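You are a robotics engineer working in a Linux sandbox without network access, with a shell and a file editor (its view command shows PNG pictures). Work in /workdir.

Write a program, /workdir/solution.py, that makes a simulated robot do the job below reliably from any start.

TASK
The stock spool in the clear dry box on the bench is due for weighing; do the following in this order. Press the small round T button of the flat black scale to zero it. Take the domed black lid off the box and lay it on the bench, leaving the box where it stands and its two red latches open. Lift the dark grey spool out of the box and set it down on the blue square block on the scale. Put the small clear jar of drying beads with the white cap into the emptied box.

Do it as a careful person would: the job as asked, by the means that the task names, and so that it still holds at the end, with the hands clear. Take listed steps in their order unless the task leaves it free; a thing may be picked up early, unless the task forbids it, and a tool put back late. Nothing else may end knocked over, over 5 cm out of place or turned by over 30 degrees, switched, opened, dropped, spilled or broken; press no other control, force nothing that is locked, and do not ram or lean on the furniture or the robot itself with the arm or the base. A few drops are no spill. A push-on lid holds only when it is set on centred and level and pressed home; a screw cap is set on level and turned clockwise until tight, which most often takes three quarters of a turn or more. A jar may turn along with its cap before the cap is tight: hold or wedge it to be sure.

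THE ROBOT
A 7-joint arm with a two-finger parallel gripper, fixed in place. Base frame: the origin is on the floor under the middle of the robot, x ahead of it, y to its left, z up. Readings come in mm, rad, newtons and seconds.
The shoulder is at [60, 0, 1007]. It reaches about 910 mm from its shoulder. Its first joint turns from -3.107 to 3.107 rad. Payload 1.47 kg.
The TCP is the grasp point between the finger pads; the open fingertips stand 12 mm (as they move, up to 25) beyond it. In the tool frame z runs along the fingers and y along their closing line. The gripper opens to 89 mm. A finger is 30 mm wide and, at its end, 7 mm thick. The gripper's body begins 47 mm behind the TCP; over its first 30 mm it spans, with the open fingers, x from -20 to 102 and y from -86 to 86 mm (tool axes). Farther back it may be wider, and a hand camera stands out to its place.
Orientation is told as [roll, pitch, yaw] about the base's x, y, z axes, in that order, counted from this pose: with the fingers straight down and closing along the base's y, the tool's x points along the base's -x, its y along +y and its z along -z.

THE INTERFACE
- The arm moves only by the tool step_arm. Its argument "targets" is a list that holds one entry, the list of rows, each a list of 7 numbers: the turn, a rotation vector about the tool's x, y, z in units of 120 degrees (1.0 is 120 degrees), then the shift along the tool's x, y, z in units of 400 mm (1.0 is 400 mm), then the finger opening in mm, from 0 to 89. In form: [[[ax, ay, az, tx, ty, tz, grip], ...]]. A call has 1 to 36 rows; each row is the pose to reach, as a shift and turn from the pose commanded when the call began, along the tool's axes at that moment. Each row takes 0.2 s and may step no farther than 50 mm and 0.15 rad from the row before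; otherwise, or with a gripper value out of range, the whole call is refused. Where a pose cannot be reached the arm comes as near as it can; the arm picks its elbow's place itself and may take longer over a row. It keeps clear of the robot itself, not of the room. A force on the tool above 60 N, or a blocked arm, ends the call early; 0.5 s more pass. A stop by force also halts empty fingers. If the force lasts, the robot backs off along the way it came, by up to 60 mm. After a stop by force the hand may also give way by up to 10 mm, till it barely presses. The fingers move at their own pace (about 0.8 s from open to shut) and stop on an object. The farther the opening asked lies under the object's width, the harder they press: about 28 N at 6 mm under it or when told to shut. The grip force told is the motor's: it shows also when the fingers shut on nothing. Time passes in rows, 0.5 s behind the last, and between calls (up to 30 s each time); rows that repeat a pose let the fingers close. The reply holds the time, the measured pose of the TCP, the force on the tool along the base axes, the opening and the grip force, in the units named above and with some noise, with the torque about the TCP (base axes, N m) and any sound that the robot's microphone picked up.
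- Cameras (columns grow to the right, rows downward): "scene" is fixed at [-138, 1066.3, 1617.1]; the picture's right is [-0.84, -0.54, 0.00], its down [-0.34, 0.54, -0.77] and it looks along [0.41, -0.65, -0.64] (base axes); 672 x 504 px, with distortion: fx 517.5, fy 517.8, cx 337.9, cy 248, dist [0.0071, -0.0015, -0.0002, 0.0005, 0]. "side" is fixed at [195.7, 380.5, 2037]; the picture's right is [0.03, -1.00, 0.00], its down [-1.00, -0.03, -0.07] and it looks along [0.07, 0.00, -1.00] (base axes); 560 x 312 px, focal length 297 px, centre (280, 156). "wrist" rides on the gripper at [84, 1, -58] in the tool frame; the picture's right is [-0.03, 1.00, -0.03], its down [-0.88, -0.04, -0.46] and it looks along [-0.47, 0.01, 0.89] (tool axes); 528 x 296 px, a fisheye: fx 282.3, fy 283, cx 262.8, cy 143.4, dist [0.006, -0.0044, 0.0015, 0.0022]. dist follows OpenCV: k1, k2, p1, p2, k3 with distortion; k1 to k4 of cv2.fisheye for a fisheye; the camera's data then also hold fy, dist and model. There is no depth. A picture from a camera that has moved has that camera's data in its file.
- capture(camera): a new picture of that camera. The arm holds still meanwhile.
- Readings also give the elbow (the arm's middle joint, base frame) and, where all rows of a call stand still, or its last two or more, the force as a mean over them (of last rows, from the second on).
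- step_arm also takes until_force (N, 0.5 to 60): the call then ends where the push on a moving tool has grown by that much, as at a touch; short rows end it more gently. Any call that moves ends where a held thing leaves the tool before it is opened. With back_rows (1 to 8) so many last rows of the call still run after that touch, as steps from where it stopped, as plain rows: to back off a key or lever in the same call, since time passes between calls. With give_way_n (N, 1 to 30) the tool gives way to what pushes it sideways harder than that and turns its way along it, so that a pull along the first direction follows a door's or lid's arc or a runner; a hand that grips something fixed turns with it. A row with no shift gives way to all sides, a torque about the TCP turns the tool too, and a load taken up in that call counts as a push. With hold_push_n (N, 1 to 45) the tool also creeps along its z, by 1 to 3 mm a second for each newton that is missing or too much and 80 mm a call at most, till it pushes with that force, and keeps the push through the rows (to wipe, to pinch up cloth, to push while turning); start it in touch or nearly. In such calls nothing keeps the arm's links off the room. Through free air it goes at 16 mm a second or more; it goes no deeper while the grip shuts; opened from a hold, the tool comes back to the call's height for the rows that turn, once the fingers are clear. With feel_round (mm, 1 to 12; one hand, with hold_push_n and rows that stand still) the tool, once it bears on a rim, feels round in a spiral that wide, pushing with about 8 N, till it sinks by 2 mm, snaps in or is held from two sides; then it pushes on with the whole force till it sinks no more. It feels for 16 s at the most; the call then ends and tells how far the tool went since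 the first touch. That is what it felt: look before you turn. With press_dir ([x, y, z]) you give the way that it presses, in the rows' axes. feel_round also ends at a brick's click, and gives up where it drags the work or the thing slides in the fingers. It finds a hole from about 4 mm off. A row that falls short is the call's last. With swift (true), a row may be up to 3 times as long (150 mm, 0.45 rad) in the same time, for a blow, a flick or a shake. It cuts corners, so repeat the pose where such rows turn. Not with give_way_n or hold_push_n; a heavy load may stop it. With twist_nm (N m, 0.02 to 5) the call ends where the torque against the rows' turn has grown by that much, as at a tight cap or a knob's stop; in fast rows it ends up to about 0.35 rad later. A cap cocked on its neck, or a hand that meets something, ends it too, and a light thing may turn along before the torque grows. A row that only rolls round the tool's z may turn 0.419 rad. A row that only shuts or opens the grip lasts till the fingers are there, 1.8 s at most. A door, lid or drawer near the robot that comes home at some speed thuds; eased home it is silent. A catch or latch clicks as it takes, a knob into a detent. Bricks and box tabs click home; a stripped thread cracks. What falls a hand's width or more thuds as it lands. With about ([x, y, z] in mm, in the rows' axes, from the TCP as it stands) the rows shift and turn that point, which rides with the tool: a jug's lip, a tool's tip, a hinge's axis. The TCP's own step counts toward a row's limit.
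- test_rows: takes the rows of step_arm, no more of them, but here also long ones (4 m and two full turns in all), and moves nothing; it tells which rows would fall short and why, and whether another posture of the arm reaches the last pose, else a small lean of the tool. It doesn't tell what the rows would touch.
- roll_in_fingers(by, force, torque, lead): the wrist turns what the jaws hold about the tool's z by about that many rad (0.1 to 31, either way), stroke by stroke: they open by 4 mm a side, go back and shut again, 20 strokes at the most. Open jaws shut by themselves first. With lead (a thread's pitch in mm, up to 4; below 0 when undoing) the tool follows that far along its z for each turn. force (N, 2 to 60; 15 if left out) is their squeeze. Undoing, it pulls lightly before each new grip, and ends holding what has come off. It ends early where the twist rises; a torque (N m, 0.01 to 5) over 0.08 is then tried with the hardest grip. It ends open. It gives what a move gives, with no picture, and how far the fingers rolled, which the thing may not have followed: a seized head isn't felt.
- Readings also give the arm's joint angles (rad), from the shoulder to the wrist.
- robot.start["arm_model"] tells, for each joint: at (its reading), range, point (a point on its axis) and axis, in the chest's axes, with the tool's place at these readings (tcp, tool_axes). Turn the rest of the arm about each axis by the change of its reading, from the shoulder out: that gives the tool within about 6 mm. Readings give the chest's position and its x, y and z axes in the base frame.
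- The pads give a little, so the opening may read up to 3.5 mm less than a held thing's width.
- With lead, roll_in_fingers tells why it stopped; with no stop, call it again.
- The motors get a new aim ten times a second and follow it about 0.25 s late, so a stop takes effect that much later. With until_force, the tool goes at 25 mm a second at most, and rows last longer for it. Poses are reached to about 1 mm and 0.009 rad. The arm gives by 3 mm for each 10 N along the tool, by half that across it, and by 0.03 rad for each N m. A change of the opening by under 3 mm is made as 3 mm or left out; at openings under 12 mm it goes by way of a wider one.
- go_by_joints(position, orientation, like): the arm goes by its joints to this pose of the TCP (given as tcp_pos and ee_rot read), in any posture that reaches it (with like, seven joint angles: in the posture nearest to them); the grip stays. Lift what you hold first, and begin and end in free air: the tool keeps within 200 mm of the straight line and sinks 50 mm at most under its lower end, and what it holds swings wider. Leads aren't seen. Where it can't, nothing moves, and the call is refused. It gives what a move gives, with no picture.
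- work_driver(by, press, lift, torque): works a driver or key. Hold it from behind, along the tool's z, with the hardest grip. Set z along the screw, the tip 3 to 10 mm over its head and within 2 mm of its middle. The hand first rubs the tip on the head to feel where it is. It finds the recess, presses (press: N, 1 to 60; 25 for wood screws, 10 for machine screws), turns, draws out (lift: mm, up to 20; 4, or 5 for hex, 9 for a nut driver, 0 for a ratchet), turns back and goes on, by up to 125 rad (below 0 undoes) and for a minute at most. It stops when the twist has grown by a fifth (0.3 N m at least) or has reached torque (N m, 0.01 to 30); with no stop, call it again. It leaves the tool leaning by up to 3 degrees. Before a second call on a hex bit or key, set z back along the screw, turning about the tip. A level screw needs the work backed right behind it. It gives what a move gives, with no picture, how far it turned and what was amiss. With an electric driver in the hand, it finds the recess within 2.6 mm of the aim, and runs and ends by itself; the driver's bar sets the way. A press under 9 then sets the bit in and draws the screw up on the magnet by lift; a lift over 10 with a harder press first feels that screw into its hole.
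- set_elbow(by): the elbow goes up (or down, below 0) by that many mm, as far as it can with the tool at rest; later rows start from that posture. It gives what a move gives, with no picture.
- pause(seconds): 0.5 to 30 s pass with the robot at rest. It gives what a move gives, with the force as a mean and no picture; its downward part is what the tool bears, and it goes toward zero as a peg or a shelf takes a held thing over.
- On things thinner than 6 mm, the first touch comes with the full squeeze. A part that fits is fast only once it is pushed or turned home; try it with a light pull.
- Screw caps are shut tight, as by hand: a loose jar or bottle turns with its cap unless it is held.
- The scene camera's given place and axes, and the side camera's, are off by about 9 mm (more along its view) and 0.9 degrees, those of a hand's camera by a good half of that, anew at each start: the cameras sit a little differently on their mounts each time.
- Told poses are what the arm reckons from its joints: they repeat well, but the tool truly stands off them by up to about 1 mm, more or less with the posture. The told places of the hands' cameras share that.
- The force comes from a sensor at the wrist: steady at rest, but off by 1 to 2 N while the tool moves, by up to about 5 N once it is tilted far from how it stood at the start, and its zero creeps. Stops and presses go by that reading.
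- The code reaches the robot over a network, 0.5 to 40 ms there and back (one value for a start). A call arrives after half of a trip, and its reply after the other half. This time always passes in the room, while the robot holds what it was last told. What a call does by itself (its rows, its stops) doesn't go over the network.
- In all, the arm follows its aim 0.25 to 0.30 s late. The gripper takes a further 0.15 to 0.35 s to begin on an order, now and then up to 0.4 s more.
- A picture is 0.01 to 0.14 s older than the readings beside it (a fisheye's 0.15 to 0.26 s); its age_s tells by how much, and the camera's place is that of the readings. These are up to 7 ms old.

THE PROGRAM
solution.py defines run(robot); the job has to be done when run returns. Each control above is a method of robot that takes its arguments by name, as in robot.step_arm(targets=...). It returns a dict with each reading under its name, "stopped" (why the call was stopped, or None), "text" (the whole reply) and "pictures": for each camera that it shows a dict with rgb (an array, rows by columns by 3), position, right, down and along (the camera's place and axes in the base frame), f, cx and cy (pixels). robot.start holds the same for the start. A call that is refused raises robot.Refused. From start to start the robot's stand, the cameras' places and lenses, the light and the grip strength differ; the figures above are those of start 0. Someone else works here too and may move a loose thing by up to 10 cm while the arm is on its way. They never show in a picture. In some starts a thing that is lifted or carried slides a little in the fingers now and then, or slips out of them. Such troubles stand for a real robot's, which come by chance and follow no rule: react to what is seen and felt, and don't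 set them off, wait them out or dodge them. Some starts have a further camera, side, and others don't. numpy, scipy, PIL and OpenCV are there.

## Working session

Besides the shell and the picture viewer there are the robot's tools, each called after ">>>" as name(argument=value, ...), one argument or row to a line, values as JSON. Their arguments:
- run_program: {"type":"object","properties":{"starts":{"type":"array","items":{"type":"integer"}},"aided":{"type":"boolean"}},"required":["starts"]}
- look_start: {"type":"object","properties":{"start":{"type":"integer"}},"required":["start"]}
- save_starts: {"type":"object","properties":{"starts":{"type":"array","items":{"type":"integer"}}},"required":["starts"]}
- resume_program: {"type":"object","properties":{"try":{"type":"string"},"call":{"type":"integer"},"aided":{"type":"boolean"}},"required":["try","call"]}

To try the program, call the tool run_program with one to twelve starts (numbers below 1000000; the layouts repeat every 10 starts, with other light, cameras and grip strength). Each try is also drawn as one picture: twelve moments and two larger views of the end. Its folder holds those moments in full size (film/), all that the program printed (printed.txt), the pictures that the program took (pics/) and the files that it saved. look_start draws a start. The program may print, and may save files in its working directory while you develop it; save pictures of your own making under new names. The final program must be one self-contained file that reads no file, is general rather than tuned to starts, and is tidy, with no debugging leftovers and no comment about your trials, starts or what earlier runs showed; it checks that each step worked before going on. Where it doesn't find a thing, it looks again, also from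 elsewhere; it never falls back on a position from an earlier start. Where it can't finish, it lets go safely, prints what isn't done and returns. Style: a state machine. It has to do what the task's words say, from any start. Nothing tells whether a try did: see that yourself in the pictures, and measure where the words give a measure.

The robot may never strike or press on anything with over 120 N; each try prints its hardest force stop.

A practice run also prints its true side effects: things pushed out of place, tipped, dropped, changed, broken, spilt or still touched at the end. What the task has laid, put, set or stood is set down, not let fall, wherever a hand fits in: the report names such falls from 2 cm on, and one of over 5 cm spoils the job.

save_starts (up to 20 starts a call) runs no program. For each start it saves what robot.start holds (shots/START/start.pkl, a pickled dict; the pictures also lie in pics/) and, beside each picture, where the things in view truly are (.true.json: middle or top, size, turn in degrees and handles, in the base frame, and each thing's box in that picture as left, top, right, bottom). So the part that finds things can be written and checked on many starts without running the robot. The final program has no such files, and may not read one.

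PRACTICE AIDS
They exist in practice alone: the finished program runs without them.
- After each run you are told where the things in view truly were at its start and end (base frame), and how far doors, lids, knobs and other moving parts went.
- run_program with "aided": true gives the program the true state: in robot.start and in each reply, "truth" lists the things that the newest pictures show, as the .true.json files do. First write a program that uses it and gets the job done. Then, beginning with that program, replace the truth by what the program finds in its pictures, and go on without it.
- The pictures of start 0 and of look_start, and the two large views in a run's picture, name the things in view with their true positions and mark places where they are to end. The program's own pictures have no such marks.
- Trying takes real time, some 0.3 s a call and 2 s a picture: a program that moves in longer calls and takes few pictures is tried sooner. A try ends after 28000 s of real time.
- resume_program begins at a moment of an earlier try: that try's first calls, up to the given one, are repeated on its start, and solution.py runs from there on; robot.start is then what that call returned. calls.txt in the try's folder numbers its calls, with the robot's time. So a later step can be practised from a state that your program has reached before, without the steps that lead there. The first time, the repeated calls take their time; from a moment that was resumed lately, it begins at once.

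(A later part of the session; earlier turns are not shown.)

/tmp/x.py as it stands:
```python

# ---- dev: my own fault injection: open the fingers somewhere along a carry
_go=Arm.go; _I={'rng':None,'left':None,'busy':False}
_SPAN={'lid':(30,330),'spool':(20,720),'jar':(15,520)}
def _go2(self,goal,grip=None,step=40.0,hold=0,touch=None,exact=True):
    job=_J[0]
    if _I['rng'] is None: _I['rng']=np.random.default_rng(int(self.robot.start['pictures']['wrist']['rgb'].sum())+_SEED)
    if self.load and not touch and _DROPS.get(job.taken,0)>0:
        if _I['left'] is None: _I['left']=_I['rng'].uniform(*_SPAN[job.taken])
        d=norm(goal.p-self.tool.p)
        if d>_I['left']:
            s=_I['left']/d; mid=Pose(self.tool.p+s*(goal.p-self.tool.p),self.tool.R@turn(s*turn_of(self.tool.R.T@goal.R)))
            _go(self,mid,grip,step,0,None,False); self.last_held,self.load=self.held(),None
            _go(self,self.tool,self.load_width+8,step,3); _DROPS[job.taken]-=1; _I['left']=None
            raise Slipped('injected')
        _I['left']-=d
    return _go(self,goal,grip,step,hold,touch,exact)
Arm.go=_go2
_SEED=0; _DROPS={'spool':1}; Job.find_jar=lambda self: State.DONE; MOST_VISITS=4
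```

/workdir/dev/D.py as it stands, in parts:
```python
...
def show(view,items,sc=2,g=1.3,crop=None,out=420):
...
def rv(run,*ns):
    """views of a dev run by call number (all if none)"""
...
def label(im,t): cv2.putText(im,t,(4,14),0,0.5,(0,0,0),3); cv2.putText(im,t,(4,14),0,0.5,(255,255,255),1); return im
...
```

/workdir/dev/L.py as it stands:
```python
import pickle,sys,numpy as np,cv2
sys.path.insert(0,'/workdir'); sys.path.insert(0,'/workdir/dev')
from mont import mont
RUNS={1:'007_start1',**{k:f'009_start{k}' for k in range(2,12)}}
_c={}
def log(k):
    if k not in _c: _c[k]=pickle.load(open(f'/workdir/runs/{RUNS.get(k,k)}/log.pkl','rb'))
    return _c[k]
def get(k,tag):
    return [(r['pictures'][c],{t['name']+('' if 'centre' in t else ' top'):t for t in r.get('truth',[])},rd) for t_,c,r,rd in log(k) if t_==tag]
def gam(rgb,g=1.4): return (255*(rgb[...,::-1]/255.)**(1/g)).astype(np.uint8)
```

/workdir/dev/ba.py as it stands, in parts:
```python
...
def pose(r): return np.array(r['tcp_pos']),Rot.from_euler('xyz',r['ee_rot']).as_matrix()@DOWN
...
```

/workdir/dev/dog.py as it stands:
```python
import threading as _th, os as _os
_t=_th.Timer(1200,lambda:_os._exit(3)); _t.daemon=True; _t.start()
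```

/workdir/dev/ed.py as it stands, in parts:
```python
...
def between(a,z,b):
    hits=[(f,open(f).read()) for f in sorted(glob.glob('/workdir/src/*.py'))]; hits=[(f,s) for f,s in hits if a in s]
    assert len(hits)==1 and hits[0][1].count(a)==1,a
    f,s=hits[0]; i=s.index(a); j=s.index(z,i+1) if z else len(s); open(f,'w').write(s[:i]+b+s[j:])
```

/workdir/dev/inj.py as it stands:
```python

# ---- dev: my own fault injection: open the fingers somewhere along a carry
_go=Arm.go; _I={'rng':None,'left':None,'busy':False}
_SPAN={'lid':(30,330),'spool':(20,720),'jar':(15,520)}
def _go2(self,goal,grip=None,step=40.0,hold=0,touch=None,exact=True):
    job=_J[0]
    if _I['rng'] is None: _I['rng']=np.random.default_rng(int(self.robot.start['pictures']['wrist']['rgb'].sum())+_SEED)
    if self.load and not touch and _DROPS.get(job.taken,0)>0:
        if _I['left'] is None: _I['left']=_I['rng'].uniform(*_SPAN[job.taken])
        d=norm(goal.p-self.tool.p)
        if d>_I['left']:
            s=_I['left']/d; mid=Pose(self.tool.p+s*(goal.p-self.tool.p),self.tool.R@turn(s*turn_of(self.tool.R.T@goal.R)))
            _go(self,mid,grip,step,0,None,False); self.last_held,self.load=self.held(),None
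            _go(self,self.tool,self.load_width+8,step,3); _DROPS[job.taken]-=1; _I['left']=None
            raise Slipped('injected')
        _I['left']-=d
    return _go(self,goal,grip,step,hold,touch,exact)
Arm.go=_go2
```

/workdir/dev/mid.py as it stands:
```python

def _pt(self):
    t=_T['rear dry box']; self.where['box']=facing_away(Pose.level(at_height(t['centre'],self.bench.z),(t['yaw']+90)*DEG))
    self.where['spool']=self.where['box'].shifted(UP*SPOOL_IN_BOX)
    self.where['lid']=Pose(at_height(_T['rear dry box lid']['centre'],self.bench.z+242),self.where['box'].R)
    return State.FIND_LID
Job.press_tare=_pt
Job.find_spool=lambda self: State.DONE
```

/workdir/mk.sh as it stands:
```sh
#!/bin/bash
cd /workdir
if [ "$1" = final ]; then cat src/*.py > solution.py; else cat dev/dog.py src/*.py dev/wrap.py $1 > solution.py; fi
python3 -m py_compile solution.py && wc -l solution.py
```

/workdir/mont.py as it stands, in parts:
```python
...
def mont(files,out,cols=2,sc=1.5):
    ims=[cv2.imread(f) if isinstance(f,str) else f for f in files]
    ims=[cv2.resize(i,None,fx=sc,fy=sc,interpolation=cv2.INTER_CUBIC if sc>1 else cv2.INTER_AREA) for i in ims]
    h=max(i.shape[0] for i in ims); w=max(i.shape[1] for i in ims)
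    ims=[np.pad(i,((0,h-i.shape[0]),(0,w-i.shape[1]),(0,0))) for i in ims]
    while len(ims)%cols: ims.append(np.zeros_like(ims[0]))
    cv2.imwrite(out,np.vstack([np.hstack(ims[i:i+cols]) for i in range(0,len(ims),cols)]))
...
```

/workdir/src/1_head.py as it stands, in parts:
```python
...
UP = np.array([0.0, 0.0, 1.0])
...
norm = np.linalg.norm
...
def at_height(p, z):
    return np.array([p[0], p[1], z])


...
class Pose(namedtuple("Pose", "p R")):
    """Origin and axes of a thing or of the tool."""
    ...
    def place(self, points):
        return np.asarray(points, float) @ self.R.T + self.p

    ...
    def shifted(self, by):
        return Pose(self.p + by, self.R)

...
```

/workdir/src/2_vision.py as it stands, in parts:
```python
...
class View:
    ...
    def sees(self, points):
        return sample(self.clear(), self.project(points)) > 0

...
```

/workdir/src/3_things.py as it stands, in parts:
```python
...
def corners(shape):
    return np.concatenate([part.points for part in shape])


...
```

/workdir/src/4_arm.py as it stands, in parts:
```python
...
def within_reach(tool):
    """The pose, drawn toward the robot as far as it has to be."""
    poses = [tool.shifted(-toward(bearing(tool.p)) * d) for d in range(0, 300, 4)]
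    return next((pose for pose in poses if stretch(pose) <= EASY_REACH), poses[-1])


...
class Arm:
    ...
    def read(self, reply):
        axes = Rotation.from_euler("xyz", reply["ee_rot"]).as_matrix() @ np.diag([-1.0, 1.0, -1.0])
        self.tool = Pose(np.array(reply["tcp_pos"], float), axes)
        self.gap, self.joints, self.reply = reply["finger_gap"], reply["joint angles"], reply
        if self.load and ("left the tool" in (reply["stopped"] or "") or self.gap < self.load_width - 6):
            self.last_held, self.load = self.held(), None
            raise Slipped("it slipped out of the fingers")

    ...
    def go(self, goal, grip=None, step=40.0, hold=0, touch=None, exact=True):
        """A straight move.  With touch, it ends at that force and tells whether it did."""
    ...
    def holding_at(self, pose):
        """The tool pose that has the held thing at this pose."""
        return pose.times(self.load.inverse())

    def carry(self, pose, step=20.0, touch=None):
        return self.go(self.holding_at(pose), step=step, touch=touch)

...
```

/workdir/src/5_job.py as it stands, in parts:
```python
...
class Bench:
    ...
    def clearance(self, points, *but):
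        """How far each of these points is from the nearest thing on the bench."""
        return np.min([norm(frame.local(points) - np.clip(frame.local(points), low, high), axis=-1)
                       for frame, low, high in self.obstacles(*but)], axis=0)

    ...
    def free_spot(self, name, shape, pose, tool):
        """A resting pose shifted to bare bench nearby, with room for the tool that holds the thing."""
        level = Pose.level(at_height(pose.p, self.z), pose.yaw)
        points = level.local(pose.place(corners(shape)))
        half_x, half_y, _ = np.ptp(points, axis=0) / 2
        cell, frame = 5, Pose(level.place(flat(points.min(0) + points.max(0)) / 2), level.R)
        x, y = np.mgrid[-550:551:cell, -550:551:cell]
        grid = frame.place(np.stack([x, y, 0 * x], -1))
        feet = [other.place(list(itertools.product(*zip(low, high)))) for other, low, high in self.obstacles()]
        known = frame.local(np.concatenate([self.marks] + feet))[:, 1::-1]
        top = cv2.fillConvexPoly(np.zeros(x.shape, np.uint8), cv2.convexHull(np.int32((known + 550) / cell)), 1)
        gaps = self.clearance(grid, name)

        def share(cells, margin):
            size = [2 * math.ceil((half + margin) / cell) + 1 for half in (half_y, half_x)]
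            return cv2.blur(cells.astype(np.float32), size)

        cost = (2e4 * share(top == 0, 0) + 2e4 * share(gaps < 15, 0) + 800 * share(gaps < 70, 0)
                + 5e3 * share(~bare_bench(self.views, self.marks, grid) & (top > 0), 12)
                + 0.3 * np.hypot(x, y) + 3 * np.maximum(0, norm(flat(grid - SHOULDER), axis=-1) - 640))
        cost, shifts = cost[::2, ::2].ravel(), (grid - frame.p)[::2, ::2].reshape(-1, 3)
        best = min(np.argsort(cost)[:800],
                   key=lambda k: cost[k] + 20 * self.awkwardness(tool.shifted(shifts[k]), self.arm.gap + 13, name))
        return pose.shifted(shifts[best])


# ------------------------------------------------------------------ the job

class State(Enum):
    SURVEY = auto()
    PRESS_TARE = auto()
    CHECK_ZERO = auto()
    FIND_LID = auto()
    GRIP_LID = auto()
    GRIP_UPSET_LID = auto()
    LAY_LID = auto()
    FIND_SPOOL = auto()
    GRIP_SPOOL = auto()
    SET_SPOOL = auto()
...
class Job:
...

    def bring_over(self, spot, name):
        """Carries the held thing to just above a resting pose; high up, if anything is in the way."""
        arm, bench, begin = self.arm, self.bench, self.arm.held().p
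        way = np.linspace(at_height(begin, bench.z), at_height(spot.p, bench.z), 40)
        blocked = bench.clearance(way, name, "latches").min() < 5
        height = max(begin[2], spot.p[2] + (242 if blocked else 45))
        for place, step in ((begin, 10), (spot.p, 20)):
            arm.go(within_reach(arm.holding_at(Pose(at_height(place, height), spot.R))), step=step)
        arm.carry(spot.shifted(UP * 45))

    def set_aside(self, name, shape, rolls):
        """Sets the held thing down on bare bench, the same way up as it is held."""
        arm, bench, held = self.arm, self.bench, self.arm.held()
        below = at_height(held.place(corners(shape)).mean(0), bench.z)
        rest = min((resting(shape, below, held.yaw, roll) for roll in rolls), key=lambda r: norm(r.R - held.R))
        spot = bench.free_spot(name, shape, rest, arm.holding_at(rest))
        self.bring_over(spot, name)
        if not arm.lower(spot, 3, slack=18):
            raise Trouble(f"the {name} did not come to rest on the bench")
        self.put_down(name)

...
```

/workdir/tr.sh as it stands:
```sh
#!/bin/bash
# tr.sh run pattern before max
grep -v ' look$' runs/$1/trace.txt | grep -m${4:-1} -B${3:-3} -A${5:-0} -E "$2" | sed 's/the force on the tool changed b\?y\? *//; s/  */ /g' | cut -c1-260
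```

>>> resume_program(
  try="018_start1",
  call=70,
  aided=true,
)

```text
start 1: the program ran to its end; ended at 204 s after 67 calls; force stops 0; side effects: drybox3 tipped; drybox3 was pushed out of place; drybox3 latch a was changed; drybox3 lid was dropped, not set down; picture: runs/024_start1/film.png
truly, at the start (base frame, mm): kitchen scale tare button middle [545.0, 60.0, 867.0], slid to -0.0 (shut 0.0, open 2.0); rear dry box middle [304.0, 538.0, 935.0], turned -52.0 degrees; filament spool middle [304.0, 538.0, 956.0], turned 39.0 degrees; weighing riser top [604.0, 148.0, 896.0], turned -42.0 degrees; desiccant jar middle [110.0, 703.0, 912.0], turned -52.0 degrees; rear dry box right latch middle [353.0, 475.0, 1028.0], turned to 60.0 degrees (shut 0.0, open 60.0); rear dry box lid middle [304.0, 538.0, 1051.0], turned -52.0 degrees
truly, at the end (base frame, mm): kitchen scale tare button middle [545.0, 60.0, 867.0], slid to -0.0 (shut 0.0, open 2.0); rear dry box middle [322.0, 500.0, 904.0], turned -51.0 degrees; filament spool middle [334.0, 481.0, 899.0], turned 129.0 degrees; weighing riser top [604.0, 148.0, 896.0], turned -42.0 degrees; desiccant jar middle [110.0, 703.0, 912.0], turned -52.0 degrees; rear dry box top [274.0, 559.0, 893.0], turned -51.0 degrees; rear dry box left latch middle [373.0, 435.0, 995.0], turned to 56.5 degrees (shut 0.0, open 60.0); rear dry box lid middle [433.0, 341.0, 877.0], turned -46.0 degrees; rear dry box right latch middle [393.0, 411.0, 862.0], turned to 0.1 degrees (shut 0.0, open 60.0); printed clip middle [509.0, 526.0, 856.0], turned 111.0 degrees; job card middle [614.0, 421.0, 858.0], turned -47.0 degrees; kitchen scale middle [579.0, 156.0, 857.0], turned -52.0 degrees; weighing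 riser middle [604.0, 148.0, 881.0], turned -38.0 degrees; pad of job cards middle [615.0, 426.0, 853.0], turned -49.0 degrees
truly, parts that move: kitchen scale tare button slides from 0 (shut) to 2 (open) mm: -0 at the start, -0 to -0 on the way, -0 at the end; rear dry box right latch turns from 0 (shut) to 60 (open) degrees: 60 at the start, 0.1 to 60 on the way, 0.1 at the end; rear dry box left latch turns from 0 (shut) to 60 (open) degrees: 60 at the start, 56.5 to 60 on the way, 56.5 at the end; dryer start key slides from 0 (shut) to 2 (open) mm: -0 at the start, -0 to -0 on the way, -0 at the end; dryer heat dial turns from -50 (shut) to 50 (open) degrees: -50 at the start, -50 to -50 on the way, -50 at the end
smooth
```

```bash
cd /workdir && ./tr.sh 024_start1 "STATE grip" 0 1 40
```

```text
STATE grip_lid
 38 155.3 [ 432 426 1044] st 337 F [-0.7, -0.2, -0.2] g 23.9 
 39 157.0 [ 431 427 1040] st 335 F [-0.4, -0.1, -0.1] g 23.9 
 41 159.7 [ 473 498 1026] st 409 F [-0.7, -0.1, -0.1] g 23.9 
 42 163.1 [ 452 525 1008] st 411 F [0.9, -1.5, 0.7] g 23.9 u3 
 43 164.8 [ 452 526 1009] st 411 F [2.1, -0.6, 1.8] g 12.7 
 44 167.2 [ 457 518 1013] st 410 F [-1.9, 1.5, 0.0] g 12.3 [lid in hand [-73. 0. -58.] tilt 60]
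 45 168.5 [ 478 494 1031] st 411 F [-0.4, 0.1, -1.9] g 12.3 [lid in hand [-72. 0. -59.] tilt 60]
STATE lay_lid
 46 174.3 [ 457 527 1076] st 476 F [8.8, -4.2, 30.4] g 14.1 [lid in hand [-71. -3. -60.] tilt 8] <spool moved [-22. 20. 0.] tilt 90.0> <box moved [-21. 21. 0.] tilt 0.0> <latch moved [-28. 15. 0.] tilt 0.0>
 47 176.3 [ 493 404 1037] st 379 F [-0.6, 0.2, -1.8] g 12.3 click [lid in hand [-73. 7. -58.] tilt 4] <spool moved [ 51. -77. -57.] tilt 172.0> <box moved [ 39. -59. -31.] tilt 82.0> <latch moved [ 145. -181. -33.] tilt 0.0>
 48 177.8 [501 405 940] st 370 F [-0.3, 0.2, -1.9] g 12.3 [lid in hand [-73. 6. -58.] tilt 1]
 49 182.7 [500 405 891] st 365 F [-0.9, -0.1, -0.3] g 12.3 u3 row 22: [lid in hand [-73. 6. -59.] tilt 0]
 50 184.4 [500 405 891] st 365 F [-0.2, 0.6, 0.6] g 25.3 
 51 185.8 [500 404 921] st 366 F [-0.8, 0.2, -0.5] g 25.6 
 52 187.0 [500 405 980] st 375 F [-0.3, 0.2, -0.3] g 25.6 
 53 188.9 [ 499 405 1133] st 435 F [-0.4, 0.1, -0.2] g 25.6 
STATE find_lid
 54 190.7 [ 382 300 1281] st 478 F [-0.8, 0.1, -0.3] g 88.7 
 55 191.6 [ 382 300 1283] st 481 F [-0.2, 0.3, -0.1] g 88.7 
 56 193.7 [ 382 301 1282] st 481 F [-0.6, 0.0, 0.0] g 88.7 
 57 196.2 [ 505 180 1143] st 546 F [-0.6, -0.3, -0.1] g 88.7 
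 58 197.2 [ 505 180 1143] st 546 F [-0.4, -0.5, -0.2] g 88.7 
 60 199.8 [ 381 301 1280] st 477 F [0.0, 0.1, -0.5] g 88.7 
 61 200.7 [ 382 301 1282] st 481 F [-0.6, 0.1, -0.2] g 88.7 
 62 201.5 [ 383 301 1282] st 482 F [-0.4, 0.3, -0.2] g 88.7 
 63 202.6 [ 379 321 1176] st 416 F [-0.7, -0.1, 0.2] g 88.7 
 64 203.6 [ 381 321 1177] st 418 F [-0.4, -0.3, -0.1] g 88.7 
STATE withdraw
```

```bash
cd /workdir && cat > /tmp/e.py <<'E'
import sys; sys.path.insert(0,'dev'); from ed import *
between('    def bring_over(','    def set_aside','')
rep('''        self.bring_over(spot, name)
''','''        for pose, step in zip(bench.free_way(name, shape, held, spot), (10, 20)):
            arm.go(within_reach(arm.holding_at(pose)), step=step)
        arm.carry(spot.shifted(UP * 45))
''')
rep('''        return pose.shifted(shifts[best])
''','''        return pose.shifted(shifts[best])

    def free_way(self, name, shape, begin, end):
        """A carried thing's poses above its begin and its end, as low as lets it pass the other things."""
        extent = np.linspace(corners(shape).min(0), corners(shape).max(0), 7)
        points = list(itertools.product(*extent.T))

        def closeness(way):
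            places = [pose.place(points) for pose in (begin, *way, end)]
            return sum(np.mean(np.maximum(0, 25 - self.clearance(np.linspace(a, b, 30), name)) ** 2) * norm(b - a)
                       for a, b in zip(places, places[1:]))

        heights = [max(begin.p[2], end.p[2] + lift) for lift in (45, 110, 242)]
        return min(([Pose(at_height(pose.p, z), pose.R) for pose in (begin, end)] for z in heights), key=closeness)
''')
E
python3 /tmp/e.py; ./mk.sh dev/mid.py
```

```text
1361 solution.py
```

>>> resume_program(
  try="018_start1",
  call=70,
  aided=true,
)

```text
start 1: the program ran to its end; ended at 204 s after 67 calls; force stops 0; side effects: drybox3 lid was dropped, not set down; picture: runs/025_start1/film.png
truly, at the start (base frame, mm): kitchen scale tare button middle [545.0, 60.0, 867.0], slid to -0.0 (shut 0.0, open 2.0); rear dry box middle [304.0, 538.0, 935.0], turned -52.0 degrees; filament spool middle [304.0, 538.0, 956.0], turned 39.0 degrees; weighing riser top [604.0, 148.0, 896.0], turned -42.0 degrees; desiccant jar middle [110.0, 703.0, 912.0], turned -52.0 degrees; rear dry box right latch middle [353.0, 475.0, 1028.0], turned to 60.0 degrees (shut 0.0, open 60.0); rear dry box lid middle [304.0, 538.0, 1051.0], turned -52.0 degrees
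truly, at the end (base frame, mm): kitchen scale tare button middle [545.0, 60.0, 867.0], slid to -0.0 (shut 0.0, open 2.0); rear dry box middle [304.0, 538.0, 935.0], turned -52.0 degrees; filament spool middle [304.0, 538.0, 956.0], turned -142.0 degrees; weighing riser top [604.0, 148.0, 896.0], turned -42.0 degrees; desiccant jar middle [110.0, 703.0, 912.0], turned -52.0 degrees; rear dry box right latch middle [353.0, 476.0, 1028.0], turned to 60.0 degrees (shut 0.0, open 60.0); rear dry box lid middle [432.0, 346.0, 877.0], turned -49.0 degrees; rear dry box left latch middle [255.0, 601.0, 1028.0], turned to 60.0 degrees (shut 0.0, open 60.0); printed clip middle [509.0, 526.0, 856.0], turned 111.0 degrees; job card middle [614.0, 421.0, 858.0], turned -47.0 degrees; kitchen scale middle [579.0, 156.0, 857.0], turned -52.0 degrees; weighing riser middle [604.0, 148.0, 881.0], turned -38.0 degrees; pad of job cards middle [615.0, 426.0, 853.0], turned -49.0 degrees
truly, parts that move: kitchen scale tare button slides from 0 (shut) to 2 (open) mm: -0 at the start, -0 to -0 on the way, -0 at the end; rear dry box right latch turns from 0 (shut) to 60 (open) degrees: 60 at the start, 60 to 60 on the way, 60 at the end; rear dry box left latch turns from 0 (shut) to 60 (open) degrees: 60 at the start, 60 to 60 on the way, 60 at the end; dryer start key slides from 0 (shut) to 2 (open) mm: -0 at the start, -0 to -0 on the way, -0 at the end; dryer heat dial turns from -50 (shut) to 50 (open) degrees: -50 at the start, -50 to -50 on the way, -50 at the end
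smooth
```

```bash
cd /workdir && ./tr.sh 025_start1 "STATE lay" 3 1 6
```

```text
 43 165.7 [ 452 524 1009] st 411 F [2.3, -1.0, 2.5] g 12.7 <lid moved [1. 0. 0.] tilt 62.0>
 44 168.0 [ 457 517 1012] st 410 F [-1.9, 2.0, 0.8] g 12.3 [lid in hand [-73. 0. -56.] tilt 61]
 45 169.3 [ 478 494 1030] st 412 F [-0.6, -0.2, -1.9] g 12.3 [lid in hand [-73. 1. -56.] tilt 61]
STATE lay_lid
 46 170.6 [ 478 495 1031] st 413 F [-0.6, -0.3, -1.9] g 12.3 [lid in hand [-73. 1. -56.] tilt 61]
 47 173.7 [ 500 405 1055] st 400 F [-0.3, 0.2, -1.7] g 12.3 [lid in hand [-73. 0. -56.] tilt 1]
 48 175.5 [501 405 940] st 368 F [-0.5, 0.0, -1.8] g 12.3 [lid in hand [-73. 0. -57.] tilt 0]
 49 180.5 [500 406 891] st 366 F [-0.3, 0.1, -1.0] g 12.3 u3 row 22: [lid in hand [-72. 1. -57.] tilt 0]
 50 182.2 [500 406 891] st 366 F [-0.4, -0.1, -0.1] g 25.6 
 51 183.6 [500 405 921] st 365 F [-0.9, 0.3, -0.3] g 25.6 
```

```bash
cd /workdir && (cat dev/inj.py; echo "_SEED=5; _DROPS={'lid':1,'jar':1}; _SPAN['lid']=(20,300)") > /tmp/x.py; ./mk.sh /tmp/x.py
```

```text
1372 solution.py
```

>>> run_program(
  starts=[34,35,36,37,38,39,40,41],
  aided=true,
)

```text
start 34: the program ran to its end; ended at 261 s after 156 calls; force stops 0; side effects: beads jar/cap was dropped, not set down; picture: runs/026_start34/film.png
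truly, at the start (base frame, mm): kitchen scale tare button middle [581.0, 161.0, 860.0], slid to -0.0 (shut 0.0, open 2.0); rear dry box middle [302.0, 619.0, 928.0], turned -47.0 degrees; filament spool middle [302.0, 619.0, 949.0], turned 43.0 degrees; weighing riser top [628.0, 286.0, 889.0], turned 112.0 degrees; desiccant jar middle [96.0, 768.0, 905.0], turned -47.0 degrees; rear dry box top [302.0, 619.0, 851.0], turned -47.0 degrees
truly, at the end (base frame, mm): kitchen scale tare button middle [581.0, 161.0, 860.0], slid to -0.0 (shut 0.0, open 2.0); rear dry box middle [304.0, 615.0, 928.0], turned -47.0 degrees; filament spool middle [625.0, 280.0, 989.0], turned 42.0 degrees; weighing riser top [629.0, 285.0, 889.0], turned 112.0 degrees; desiccant jar middle [308.0, 620.0, 913.0], turned -14.0 degrees; rear dry box left latch middle [250.0, 673.0, 1021.0], turned to 60.0 degrees (shut 0.0, open 60.0); rear dry box right latch middle [359.0, 557.0, 1021.0], turned to 60.0 degrees (shut 0.0, open 60.0); jar lid middle [314.0, 625.0, 972.0], turned -14.0 degrees; rear dry box lid middle [420.0, 422.0, 870.0], turned -48.0 degrees; printed clip middle [487.0, 588.0, 849.0], turned -171.0 degrees; nail brush middle [381.0, 827.0, 858.0], turned -139.0 degrees; sanding block middle [498.0, 743.0, 856.0], turned -34.0 degrees
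truly, parts that move: kitchen scale tare button slides from 0 (shut) to 2 (open) mm: -0 at the start, -0 to 1.9 on the way, -0 at the end; rear dry box left latch turns from 0 (shut) to 60 (open) degrees: 60 at the start, 60 to 60 on the way, 60 at the end; rear dry box right latch turns from 0 (shut) to 60 (open) degrees: 60 at the start, 60 to 60 on the way, 60 at the end; tool drawer slides from 0 (shut) to 380 (open) mm: 67 at the start, 67 to 67 on the way, 67 at the end; dryer heat dial turns from -50 (shut) to 50 (open) degrees: -50 at the start, -50 to -50 on the way, -50 at the end
TROUBLE lay_lid Slipped('injected') | TROUBLE stow_jar Slipped('injected')

start 35: the program ran to its end; ended at 399 s after 323 calls; force stops 0; side effects: drybox3 lid was dropped, not set down; picture: runs/026_start35/film.png
truly, at the start (base frame, mm): kitchen scale tare button middle [629.0, 50.0, 864.0], slid to -0.0 (shut 0.0, open 2.0); rear dry box middle [366.0, 516.0, 932.0], turned -49.0 degrees; filament spool middle [366.0, 516.0, 953.0], turned 41.0 degrees; weighing riser top [679.0, 180.0, 893.0], turned -48.0 degrees; desiccant jar middle [164.0, 672.0, 909.0], turned -49.0 degrees; rear dry box lid middle [366.0, 516.0, 1048.0], turned -49.0 degrees; rear dry box right latch middle [418.0, 456.0, 1025.0], turned to 60.0 degrees (shut 0.0, open 60.0); rear dry box left latch middle [314.0, 576.0, 1025.0], turned to 60.0 degrees (shut 0.0, open 60.0)
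truly, at the end (base frame, mm): kitchen scale tare button middle [629.0, 50.0, 864.0], slid to -0.0 (shut 0.0, open 2.0); rear dry box middle [383.0, 507.0, 932.0], turned -46.0 degrees; filament spool middle [686.0, 183.0, 993.0], turned 45.0 degrees; weighing riser top [679.0, 180.0, 893.0], turned -48.0 degrees; desiccant jar middle [146.0, 634.0, 885.0], turned -117.0 degrees; rear dry box top [383.0, 507.0, 855.0], turned -46.0 degrees
truly, parts that move: kitchen scale tare button slides from 0 (shut) to 2 (open) mm: -0 at the start, -0 to 1.7 on the way, -0 at the end; rear dry box right latch turns from 0 (shut) to 60 (open) degrees: 60 at the start, 60 to 60 on the way, 60 at the end; rear dry box left latch turns from 0 (shut) to 60 (open) degrees: 60 at the start, 58.1 to 60 on the way, 58.2 at the end; tool drawer slides from 0 (shut) to 380 (open) mm: 0 at the start, 0 to 0 on the way, 0 at the end; spares drawer slides from 0 (shut) to 380 (open) mm: 0 at the start, 0 to 0 on the way, 0 at the end; dryer heat dial turns from -50 (shut) to 50 (open) degrees: -50 at the start, -50 to -50 on the way, -50 at the end
Not done: putting the jar into the box (the jar was not found).
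TROUBLE lay_lid Slipped('injected') | TROUBLE stow_jar Slipped('injected') | TROUBLE find_jar Trouble('the jar was not found') | TROUBLE find_jar Trouble('the jar was not found') | TROUBLE find_jar Trouble('the jar was not found') | TROUBLE find_jar Trouble('the jar was not found') | TROUBLE find_jar Trouble('the jar was not found')

start 36: the program ran to its end; ended at 405 s after 321 calls; force stops 0; side effects: none; picture: runs/026_start36/film.png
truly, at the start (base frame, mm): kitchen scale tare button middle [640.0, 186.0, 874.0], slid to -0.0 (shut 0.0, open 2.0); rear dry box middle [318.0, 613.0, 942.0], turned -42.0 degrees; filament spool middle [318.0, 613.0, 963.0], turned 49.0 degrees; weighing riser top [683.0, 307.0, 903.0], turned 90.0 degrees; desiccant jar middle [98.0, 742.0, 919.0], turned -42.0 degrees; rear dry box top [318.0, 613.0, 865.0], turned -42.0 degrees; rear dry box right latch middle [377.0, 561.0, 1035.0], turned to 60.0 degrees (shut 0.0, open 60.0); rear dry box lid middle [318.0, 613.0, 1058.0], turned -42.0 degrees; rear dry box left latch middle [259.0, 666.0, 1035.0], turned to 60.0 degrees (shut 0.0, open 60.0)
truly, at the end (base frame, mm): kitchen scale tare button middle [640.0, 186.0, 874.0], slid to -0.0 (shut 0.0, open 2.0); rear dry box middle [318.0, 613.0, 942.0], turned -42.0 degrees; filament spool middle [688.0, 312.0, 1003.0], turned -132.0 degrees; weighing riser top [683.0, 307.0, 903.0], turned 90.0 degrees; desiccant jar middle [2.0, 694.0, 895.0], turned -107.0 degrees; rear dry box top [318.0, 613.0, 865.0], turned -42.0 degrees
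truly, parts that move: kitchen scale tare button slides from 0 (shut) to 2 (open) mm: -0 at the start, -0 to 2 on the way, -0 at the end; rear dry box right latch turns from 0 (shut) to 60 (open) degrees: 60 at the start, 60 to 60 on the way, 60 at the end; rear dry box left latch turns from 0 (shut) to 60 (open) degrees: 60 at the start, 60 to 60 on the way, 60 at the end; tool drawer slides from 0 (shut) to 380 (open) mm: 0 at the start, 0 to 0 on the way, 0 at the end; spares drawer slides from 0 (shut) to 380 (open) mm: 0 at the start, 0 to 0 on the way, 0 at the end; dryer heat dial turns from -50 (shut) to 50 (open) degrees: -50 at the start, -50 to -50 on the way, -50 at the end
Not done: putting the jar into the box (the jar was not found).
TROUBLE lay_lid Slipped('injected') | TROUBLE stow_jar Slipped('injected') | TROUBLE find_jar Trouble('the jar was not found') | TROUBLE find_jar Trouble('the jar was not found') | TROUBLE find_jar Trouble('the jar was not found') | TROUBLE find_jar Trouble('the jar was not found') | TROUBLE find_jar Trouble('the jar was not found')

start 37: the program ran to its end; ended at 413 s after 318 calls; force stops 0; side effects: drybox3 tipped; drybox3 was pushed out of place; drybox3 was moved or tipped; picture: runs/026_start37/film.png
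truly, at the start (base frame, mm): kitchen scale tare button middle [635.0, 170.0, 875.0], slid to -0.0 (shut 0.0, open 2.0); rear dry box middle [305.0, 592.0, 943.0], turned -41.0 degrees; filament spool middle [305.0, 592.0, 963.0], turned 50.0 degrees; weighing riser top [652.0, 300.0, 903.0], turned -144.0 degrees; desiccant jar middle [83.0, 717.0, 920.0], turned -41.0 degrees; rear dry box top [305.0, 592.0, 866.0], turned -41.0 degrees; rear dry box lid middle [305.0, 592.0, 1059.0], turned -41.0 degrees; rear dry box right latch middle [365.0, 540.0, 1036.0], turned to 60.0 degrees (shut 0.0, open 60.0); rear dry box left latch middle [245.0, 644.0, 1036.0], turned to 60.0 degrees (shut 0.0, open 60.0); jar lid middle [83.0, 717.0, 980.0], turned -41.0 degrees
truly, at the end (base frame, mm): kitchen scale tare button middle [635.0, 170.0, 875.0], slid to -0.0 (shut 0.0, open 2.0); rear dry box middle [215.0, 670.0, 912.0], turned -41.0 degrees; filament spool middle [650.0, 296.0, 1004.0], turned 49.0 degrees; weighing riser top [653.0, 299.0, 903.0], turned -144.0 degrees; desiccant jar middle [-26.0, 767.0, 895.0], turned -106.0 degrees; rear dry box top [273.0, 620.0, 901.0], turned -41.0 degrees
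truly, parts that move: kitchen scale tare button slides from 0 (shut) to 2 (open) mm: -0 at the start, -0 to 0.9 on the way, -0 at the end; rear dry box right latch turns from 0 (shut) to 60 (open) degrees: 60 at the start, 52.7 to 60 on the way, 52.7 at the end; rear dry box left latch turns from 0 (shut) to 60 (open) degrees: 60 at the start, 0 to 60 on the way, 0 at the end; tool drawer slides from 0 (shut) to 380 (open) mm: 0 at the start, 0 to 0 on the way, 0 at the end; spares drawer slides from 0 (shut) to 380 (open) mm: 0 at the start, 0 to 0 on the way, 0 at the end; dryer heat dial turns from -50 (shut) to 50 (open) degrees: -50 at the start, -50 to -50 on the way, -50 at the end
Not done: putting the jar into the box (the box was not found).
TROUBLE lay_lid Slipped('injected') | TROUBLE stow_jar Slipped('injected') | TROUBLE find_jar Trouble('the box was not found') | TROUBLE find_jar Trouble('the box was not found') | TROUBLE find_jar Trouble('the box was not found') | TROUBLE find_jar Trouble('the box was not found') | TROUBLE find_jar Trouble('the box was not found')

start 38: the program ran to its end; ended at 459 s after 371 calls; force stops 0; side effects: drybox3 lid was dropped, not set down; picture: runs/026_start38/film.png
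truly, at the start (base frame, mm): kitchen scale tare button middle [546.0, 225.0, 879.0], slid to -0.0 (shut 0.0, open 2.0); rear dry box middle [208.0, 640.0, 946.0], turned -39.0 degrees; filament spool middle [208.0, 640.0, 967.0], turned 51.0 degrees; weighing riser top [563.0, 347.0, 907.0], turned -94.0 degrees; desiccant jar middle [-17.0, 761.0, 923.0], turned -39.0 degrees; rear dry box top [208.0, 640.0, 869.0], turned -39.0 degrees; rear dry box right latch middle [269.0, 590.0, 1039.0], turned to 60.0 degrees (shut 0.0, open 60.0); weighing riser middle [563.0, 347.0, 892.0], turned -90.0 degrees; kitchen scale middle [558.0, 326.0, 868.0], turned -39.0 degrees
truly, at the end (base frame, mm): kitchen scale tare button middle [547.0, 224.0, 879.0], slid to -0.0 (shut 0.0, open 2.0); rear dry box middle [207.0, 640.0, 946.0], turned -40.0 degrees; filament spool middle [562.0, 340.0, 1007.0], turned 50.0 degrees; weighing riser top [567.0, 345.0, 907.0], turned -94.0 degrees; desiccant jar middle [-106.0, 744.0, 899.0], turned -103.0 degrees; rear dry box top [207.0, 640.0, 869.0], turned -40.0 degrees; weighing riser middle [567.0, 345.0, 892.0], turned -90.0 degrees; kitchen scale middle [559.0, 326.0, 868.0], turned -40.0 degrees
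truly, parts that move: kitchen scale tare button slides from 0 (shut) to 2 (open) mm: -0 at the start, -0 to 0.6 on the way, -0 at the end; rear dry box right latch turns from 0 (shut) to 60 (open) degrees: 60 at the start, 60 to 60 on the way, 60 at the end; rear dry box left latch turns from 0 (shut) to 60 (open) degrees: 60 at the start, 60 to 60 on the way, 60 at the end; tool drawer slides from 0 (shut) to 380 (open) mm: 43.9 at the start, 43.9 to 43.9 on the way, 43.9 at the end; spares drawer slides from 0 (shut) to 380 (open) mm: 0 at the start, 0 to 0 on the way, 0 at the end; dryer heat dial turns from -50 (shut) to 50 (open) degrees: -50 at the start, -50 to -50 on the way, -50 at the end; dryer start key slides from 0 (shut) to 2 (open) mm: -0 at the start, -0 to -0 on the way, -0 at the end
Not done: putting the jar into the box (the jar was not found).
TROUBLE lay_lid Slipped('injected') | TROUBLE lay_lid Slipped('it slipped out of the fingers') | TROUBLE stow_jar Slipped('injected') | TROUBLE find_jar Trouble('the jar was not found') | TROUBLE find_jar Trouble('the jar was not found') | TROUBLE find_jar Trouble('the jar was not found') | TROUBLE find_jar Trouble('the jar was not found') | TROUBLE find_jar Trouble('the jar was not found')

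start 39: the program ran to its end; ended at 407 s after 328 calls; force stops 0; side effects: beads jar/cap was dropped, not set down; picture: runs/026_start39/film.png
truly, at the start (base frame, mm): kitchen scale tare button middle [591.0, 130.0, 867.0], slid to -0.0 (shut 0.0, open 2.0); rear dry box middle [330.0, 598.0, 935.0], turned -49.0 degrees; filament spool middle [330.0, 598.0, 956.0], turned 41.0 degrees; weighing riser top [642.0, 254.0, 895.0], turned -91.0 degrees; desiccant jar middle [129.0, 755.0, 912.0], turned -49.0 degrees; rear dry box top [330.0, 598.0, 858.0], turned -49.0 degrees; rear dry box right latch middle [382.0, 538.0, 1028.0], turned to 60.0 degrees (shut 0.0, open 60.0)
truly, at the end (base frame, mm): kitchen scale tare button middle [591.0, 130.0, 867.0], slid to -0.0 (shut 0.0, open 2.0); rear dry box middle [329.0, 599.0, 935.0], turned -48.0 degrees; filament spool middle [638.0, 249.0, 996.0], turned 42.0 degrees; weighing riser top [643.0, 254.0, 895.0], turned -91.0 degrees; desiccant jar middle [0.0, 725.0, 886.0], turned -98.0 degrees; rear dry box top [329.0, 599.0, 858.0], turned -48.0 degrees
truly, parts that move: kitchen scale tare button slides from 0 (shut) to 2 (open) mm: -0 at the start, -0 to 1 on the way, -0 at the end; rear dry box right latch turns from 0 (shut) to 60 (open) degrees: 60 at the start, 60 to 60 on the way, 60 at the end; rear dry box left latch turns from 0 (shut) to 60 (open) degrees: 60 at the start, 60 to 60 on the way, 60 at the end; tool drawer slides from 0 (shut) to 380 (open) mm: 41.1 at the start, 41.1 to 41.1 on the way, 41.1 at the end; dryer heat dial turns from -50 (shut) to 50 (open) degrees: -50 at the start, -50 to -50 on the way, -50 at the end; dryer start key slides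 from 0 (shut) to 2 (open) mm: -0 at the start, -0 to -0 on the way, -0 at the end
Not done: putting the jar into the box (the jar was not found).
TROUBLE lay_lid Slipped('injected') | TROUBLE stow_jar Slipped('injected') | TROUBLE find_jar Trouble('the jar was not found') | TROUBLE find_jar Trouble('the jar was not found') | TROUBLE find_jar Trouble('the jar was not found') | TROUBLE find_jar Trouble('the jar was not found') | TROUBLE find_jar Trouble('the jar was not found')

start 40: the program ran to its end; ended at 388 s after 316 calls; force stops 0; side effects: none; picture: runs/026_start40/film.png
truly, at the start (base frame, mm): kitchen scale tare button middle [568.0, 154.0, 872.0], slid to -0.0 (shut 0.0, open 2.0); rear dry box middle [242.0, 579.0, 940.0], turned -41.0 degrees; filament spool middle [242.0, 579.0, 961.0], turned 49.0 degrees; weighing riser top [599.0, 290.0, 901.0], turned -63.0 degrees; desiccant jar middle [21.0, 705.0, 917.0], turned -41.0 degrees; rear dry box right latch middle [302.0, 527.0, 1033.0], turned to 60.0 degrees (shut 0.0, open 60.0); rear dry box lid middle [242.0, 579.0, 1056.0], turned -41.0 degrees
truly, at the end (base frame, mm): kitchen scale tare button middle [568.0, 154.0, 872.0], slid to -0.0 (shut 0.0, open 2.0); rear dry box middle [243.0, 578.0, 940.0], turned -42.0 degrees; filament spool middle [597.0, 286.0, 1001.0], turned 49.0 degrees; weighing riser top [600.0, 290.0, 901.0], turned -63.0 degrees; desiccant jar middle [-50.0, 646.0, 893.0], turned -82.0 degrees; rear dry box top [243.0, 578.0, 863.0], turned -42.0 degrees; weighing riser middle [600.0, 290.0, 886.0], turned -59.0 degrees; kitchen scale middle [583.0, 255.0, 862.0], turned -41.0 degrees
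truly, parts that move: kitchen scale tare button slides from 0 (shut) to 2 (open) mm: -0 at the start, -0 to 0.8 on the way, -0 at the end; rear dry box right latch turns from 0 (shut) to 60 (open) degrees: 60 at the start, 60 to 60 on the way, 60 at the end; rear dry box left latch turns from 0 (shut) to 60 (open) degrees: 60 at the start, 60 to 60 on the way, 60 at the end; tool drawer slides from 0 (shut) to 380 (open) mm: 36.1 at the start, 36.1 to 36.1 on the way, 36.1 at the end; spares drawer slides from 0 (shut) to 380 (open) mm: 0 at the start, 0 to 0 on the way, 0 at the end; dryer heat dial turns from -50 (shut) to 50 (open) degrees: -50 at the start, -50 to -50 on the way, -50 at the end; dryer start key slides from 0 (shut) to 2 (open) mm: -0 at the start, -0 to -0 on the way, -0 at the end
Not done: putting the jar into the box (the jar was not found).
TROUBLE lay_lid Slipped('injected') | TROUBLE stow_jar Slipped('injected') | TROUBLE find_jar Trouble('the jar was not found') | TROUBLE find_jar Trouble('the jar was not found') | TROUBLE find_jar Trouble('the jar was not found') | TROUBLE find_jar Trouble('the jar was not found') | TROUBLE find_jar Trouble('the jar was not found')

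start 41: the program ran to its end; ended at 442 s after 338 calls; force stops 0; side effects: beads jar/cap was dropped, not set down; drybox3 lid was dropped, not set down; picture: runs/026_start41/film.png
truly, at the start (base frame, mm): kitchen scale tare button middle [545.0, 60.0, 867.0], slid to -0.0 (shut 0.0, open 2.0); rear dry box middle [304.0, 538.0, 935.0], turned -52.0 degrees; filament spool middle [304.0, 538.0, 956.0], turned 39.0 degrees; weighing riser top [604.0, 148.0, 896.0], turned -42.0 degrees; desiccant jar middle [110.0, 703.0, 912.0], turned -52.0 degrees; rear dry box top [304.0, 538.0, 858.0], turned -52.0 degrees; weighing riser middle [604.0, 148.0, 881.0], turned -38.0 degrees; kitchen scale middle [579.0, 156.0, 857.0], turned -52.0 degrees; rear dry box right latch middle [353.0, 475.0, 1028.0], turned to 60.0 degrees (shut 0.0, open 60.0)
truly, at the end (base frame, mm): kitchen scale tare button middle [545.0, 60.0, 867.0], slid to -0.0 (shut 0.0, open 2.0); rear dry box middle [304.0, 538.0, 935.0], turned -52.0 degrees; filament spool middle [600.0, 145.0, 996.0], turned 38.0 degrees; weighing riser top [604.0, 148.0, 896.0], turned -42.0 degrees; desiccant jar middle [331.0, 557.0, 920.0], turned -23.0 degrees; rear dry box top [304.0, 538.0, 858.0], turned -52.0 degrees; weighing riser middle [604.0, 148.0, 881.0], turned -38.0 degrees
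truly, parts that move: kitchen scale tare button slides from 0 (shut) to 2 (open) mm: -0 at the start, -0 to 1.5 on the way, -0 at the end; rear dry box right latch turns from 0 (shut) to 60 (open) degrees: 60 at the start, 60 to 60 on the way, 60 at the end; rear dry box left latch turns from 0 (shut) to 60 (open) degrees: 60 at the start, 60 to 60 on the way, 60 at the end; tool drawer slides from 0 (shut) to 380 (open) mm: 27.5 at the start, 27.5 to 27.5 on the way, 27.5 at the end; spares drawer slides from 0 (shut) to 380 (open) mm: 0 at the start, 0 to 0 on the way, 0 at the end; dryer heat dial turns from -50 (shut) to 50 (open) degrees: -50 at the start, -50 to -50 on the way, -50 at the end
Not done: putting the jar into the box (the jar was not found).
TROUBLE lay_lid Slipped('injected') | TROUBLE stow_jar Slipped('injected') | TROUBLE find_jar Trouble('the jar was not found') | TROUBLE find_jar Trouble('the jar was not found') | TROUBLE find_jar Trouble('the jar was not found') | TROUBLE find_jar Trouble('the jar was not found') | TROUBLE find_jar Trouble('the jar was not found')
```

```bash
cd /workdir && cat > /tmp/a.py <<'E'
exec(open('/workdir/dev/D.py').read())
ims=[]
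for k in (35,36,38,39,40,41):
    vs=[v for v in rv(f'026_start{k}','find_jar')]; c=np.array(vs[-1].T['desiccant jar']['centre']); print(k,vs[-1].T['desiccant jar'],vs[-1].T['jar lid']['centre'])
    vs=[v for v in vs[2:] if v.sees(c[None])[0]]
    ims+=[label(show(v,[],crop=(c,110),out=260,g=1.1),f'{k} {v.n}') for v in vs[:3]]
mont(ims,'v/m.png',6,1.0)
E
python3 /tmp/a.py
```

```text
35 {'name': 'desiccant jar', 'centre': [146.0, 634.0, 885.0], 'size': [80.0, 80.0, 128.0], 'yaw': -117.0, 'tilt': 90, 'foot_top_z': [833.0, 938.0]} [93.0, 662.0, 886.0]
36 {'name': 'desiccant jar', 'centre': [2.0, 694.0, 895.0], 'size': [80.0, 80.0, 128.0], 'yaw': -107.0, 'tilt': 90, 'foot_top_z': [842.0, 947.0]} [-55.0, 712.0, 895.0]
38 {'name': 'desiccant jar', 'centre': [-106.0, 744.0, 899.0], 'size': [80.0, 80.0, 128.0], 'yaw': -103.0, 'tilt': 90, 'foot_top_z': [851.0, 947.0]} [-164.0, 759.0, 900.0]
39 {'name': 'desiccant jar', 'centre': [0.0, 725.0, 886.0], 'size': [80.0, 80.0, 128.0], 'yaw': -98.0, 'tilt': 91, 'foot_top_z': [829.0, 944.0]} [-60.0, 733.0, 886.0]
40 {'name': 'desiccant jar', 'centre': [-50.0, 646.0, 893.0], 'size': [80.0, 80.0, 128.0], 'yaw': -82.0, 'tilt': 90, 'foot_top_z': [836.0, 950.0]} [-109.0, 638.0, 893.0]
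41 {'name': 'desiccant jar', 'centre': [331.0, 557.0, 920.0], 'size': [80.0, 80.0, 128.0], 'yaw': -23.0, 'tilt': 52, 'foot_top_z': [836.0, 1004.0]} [368.0, 587.0, 957.0]
```

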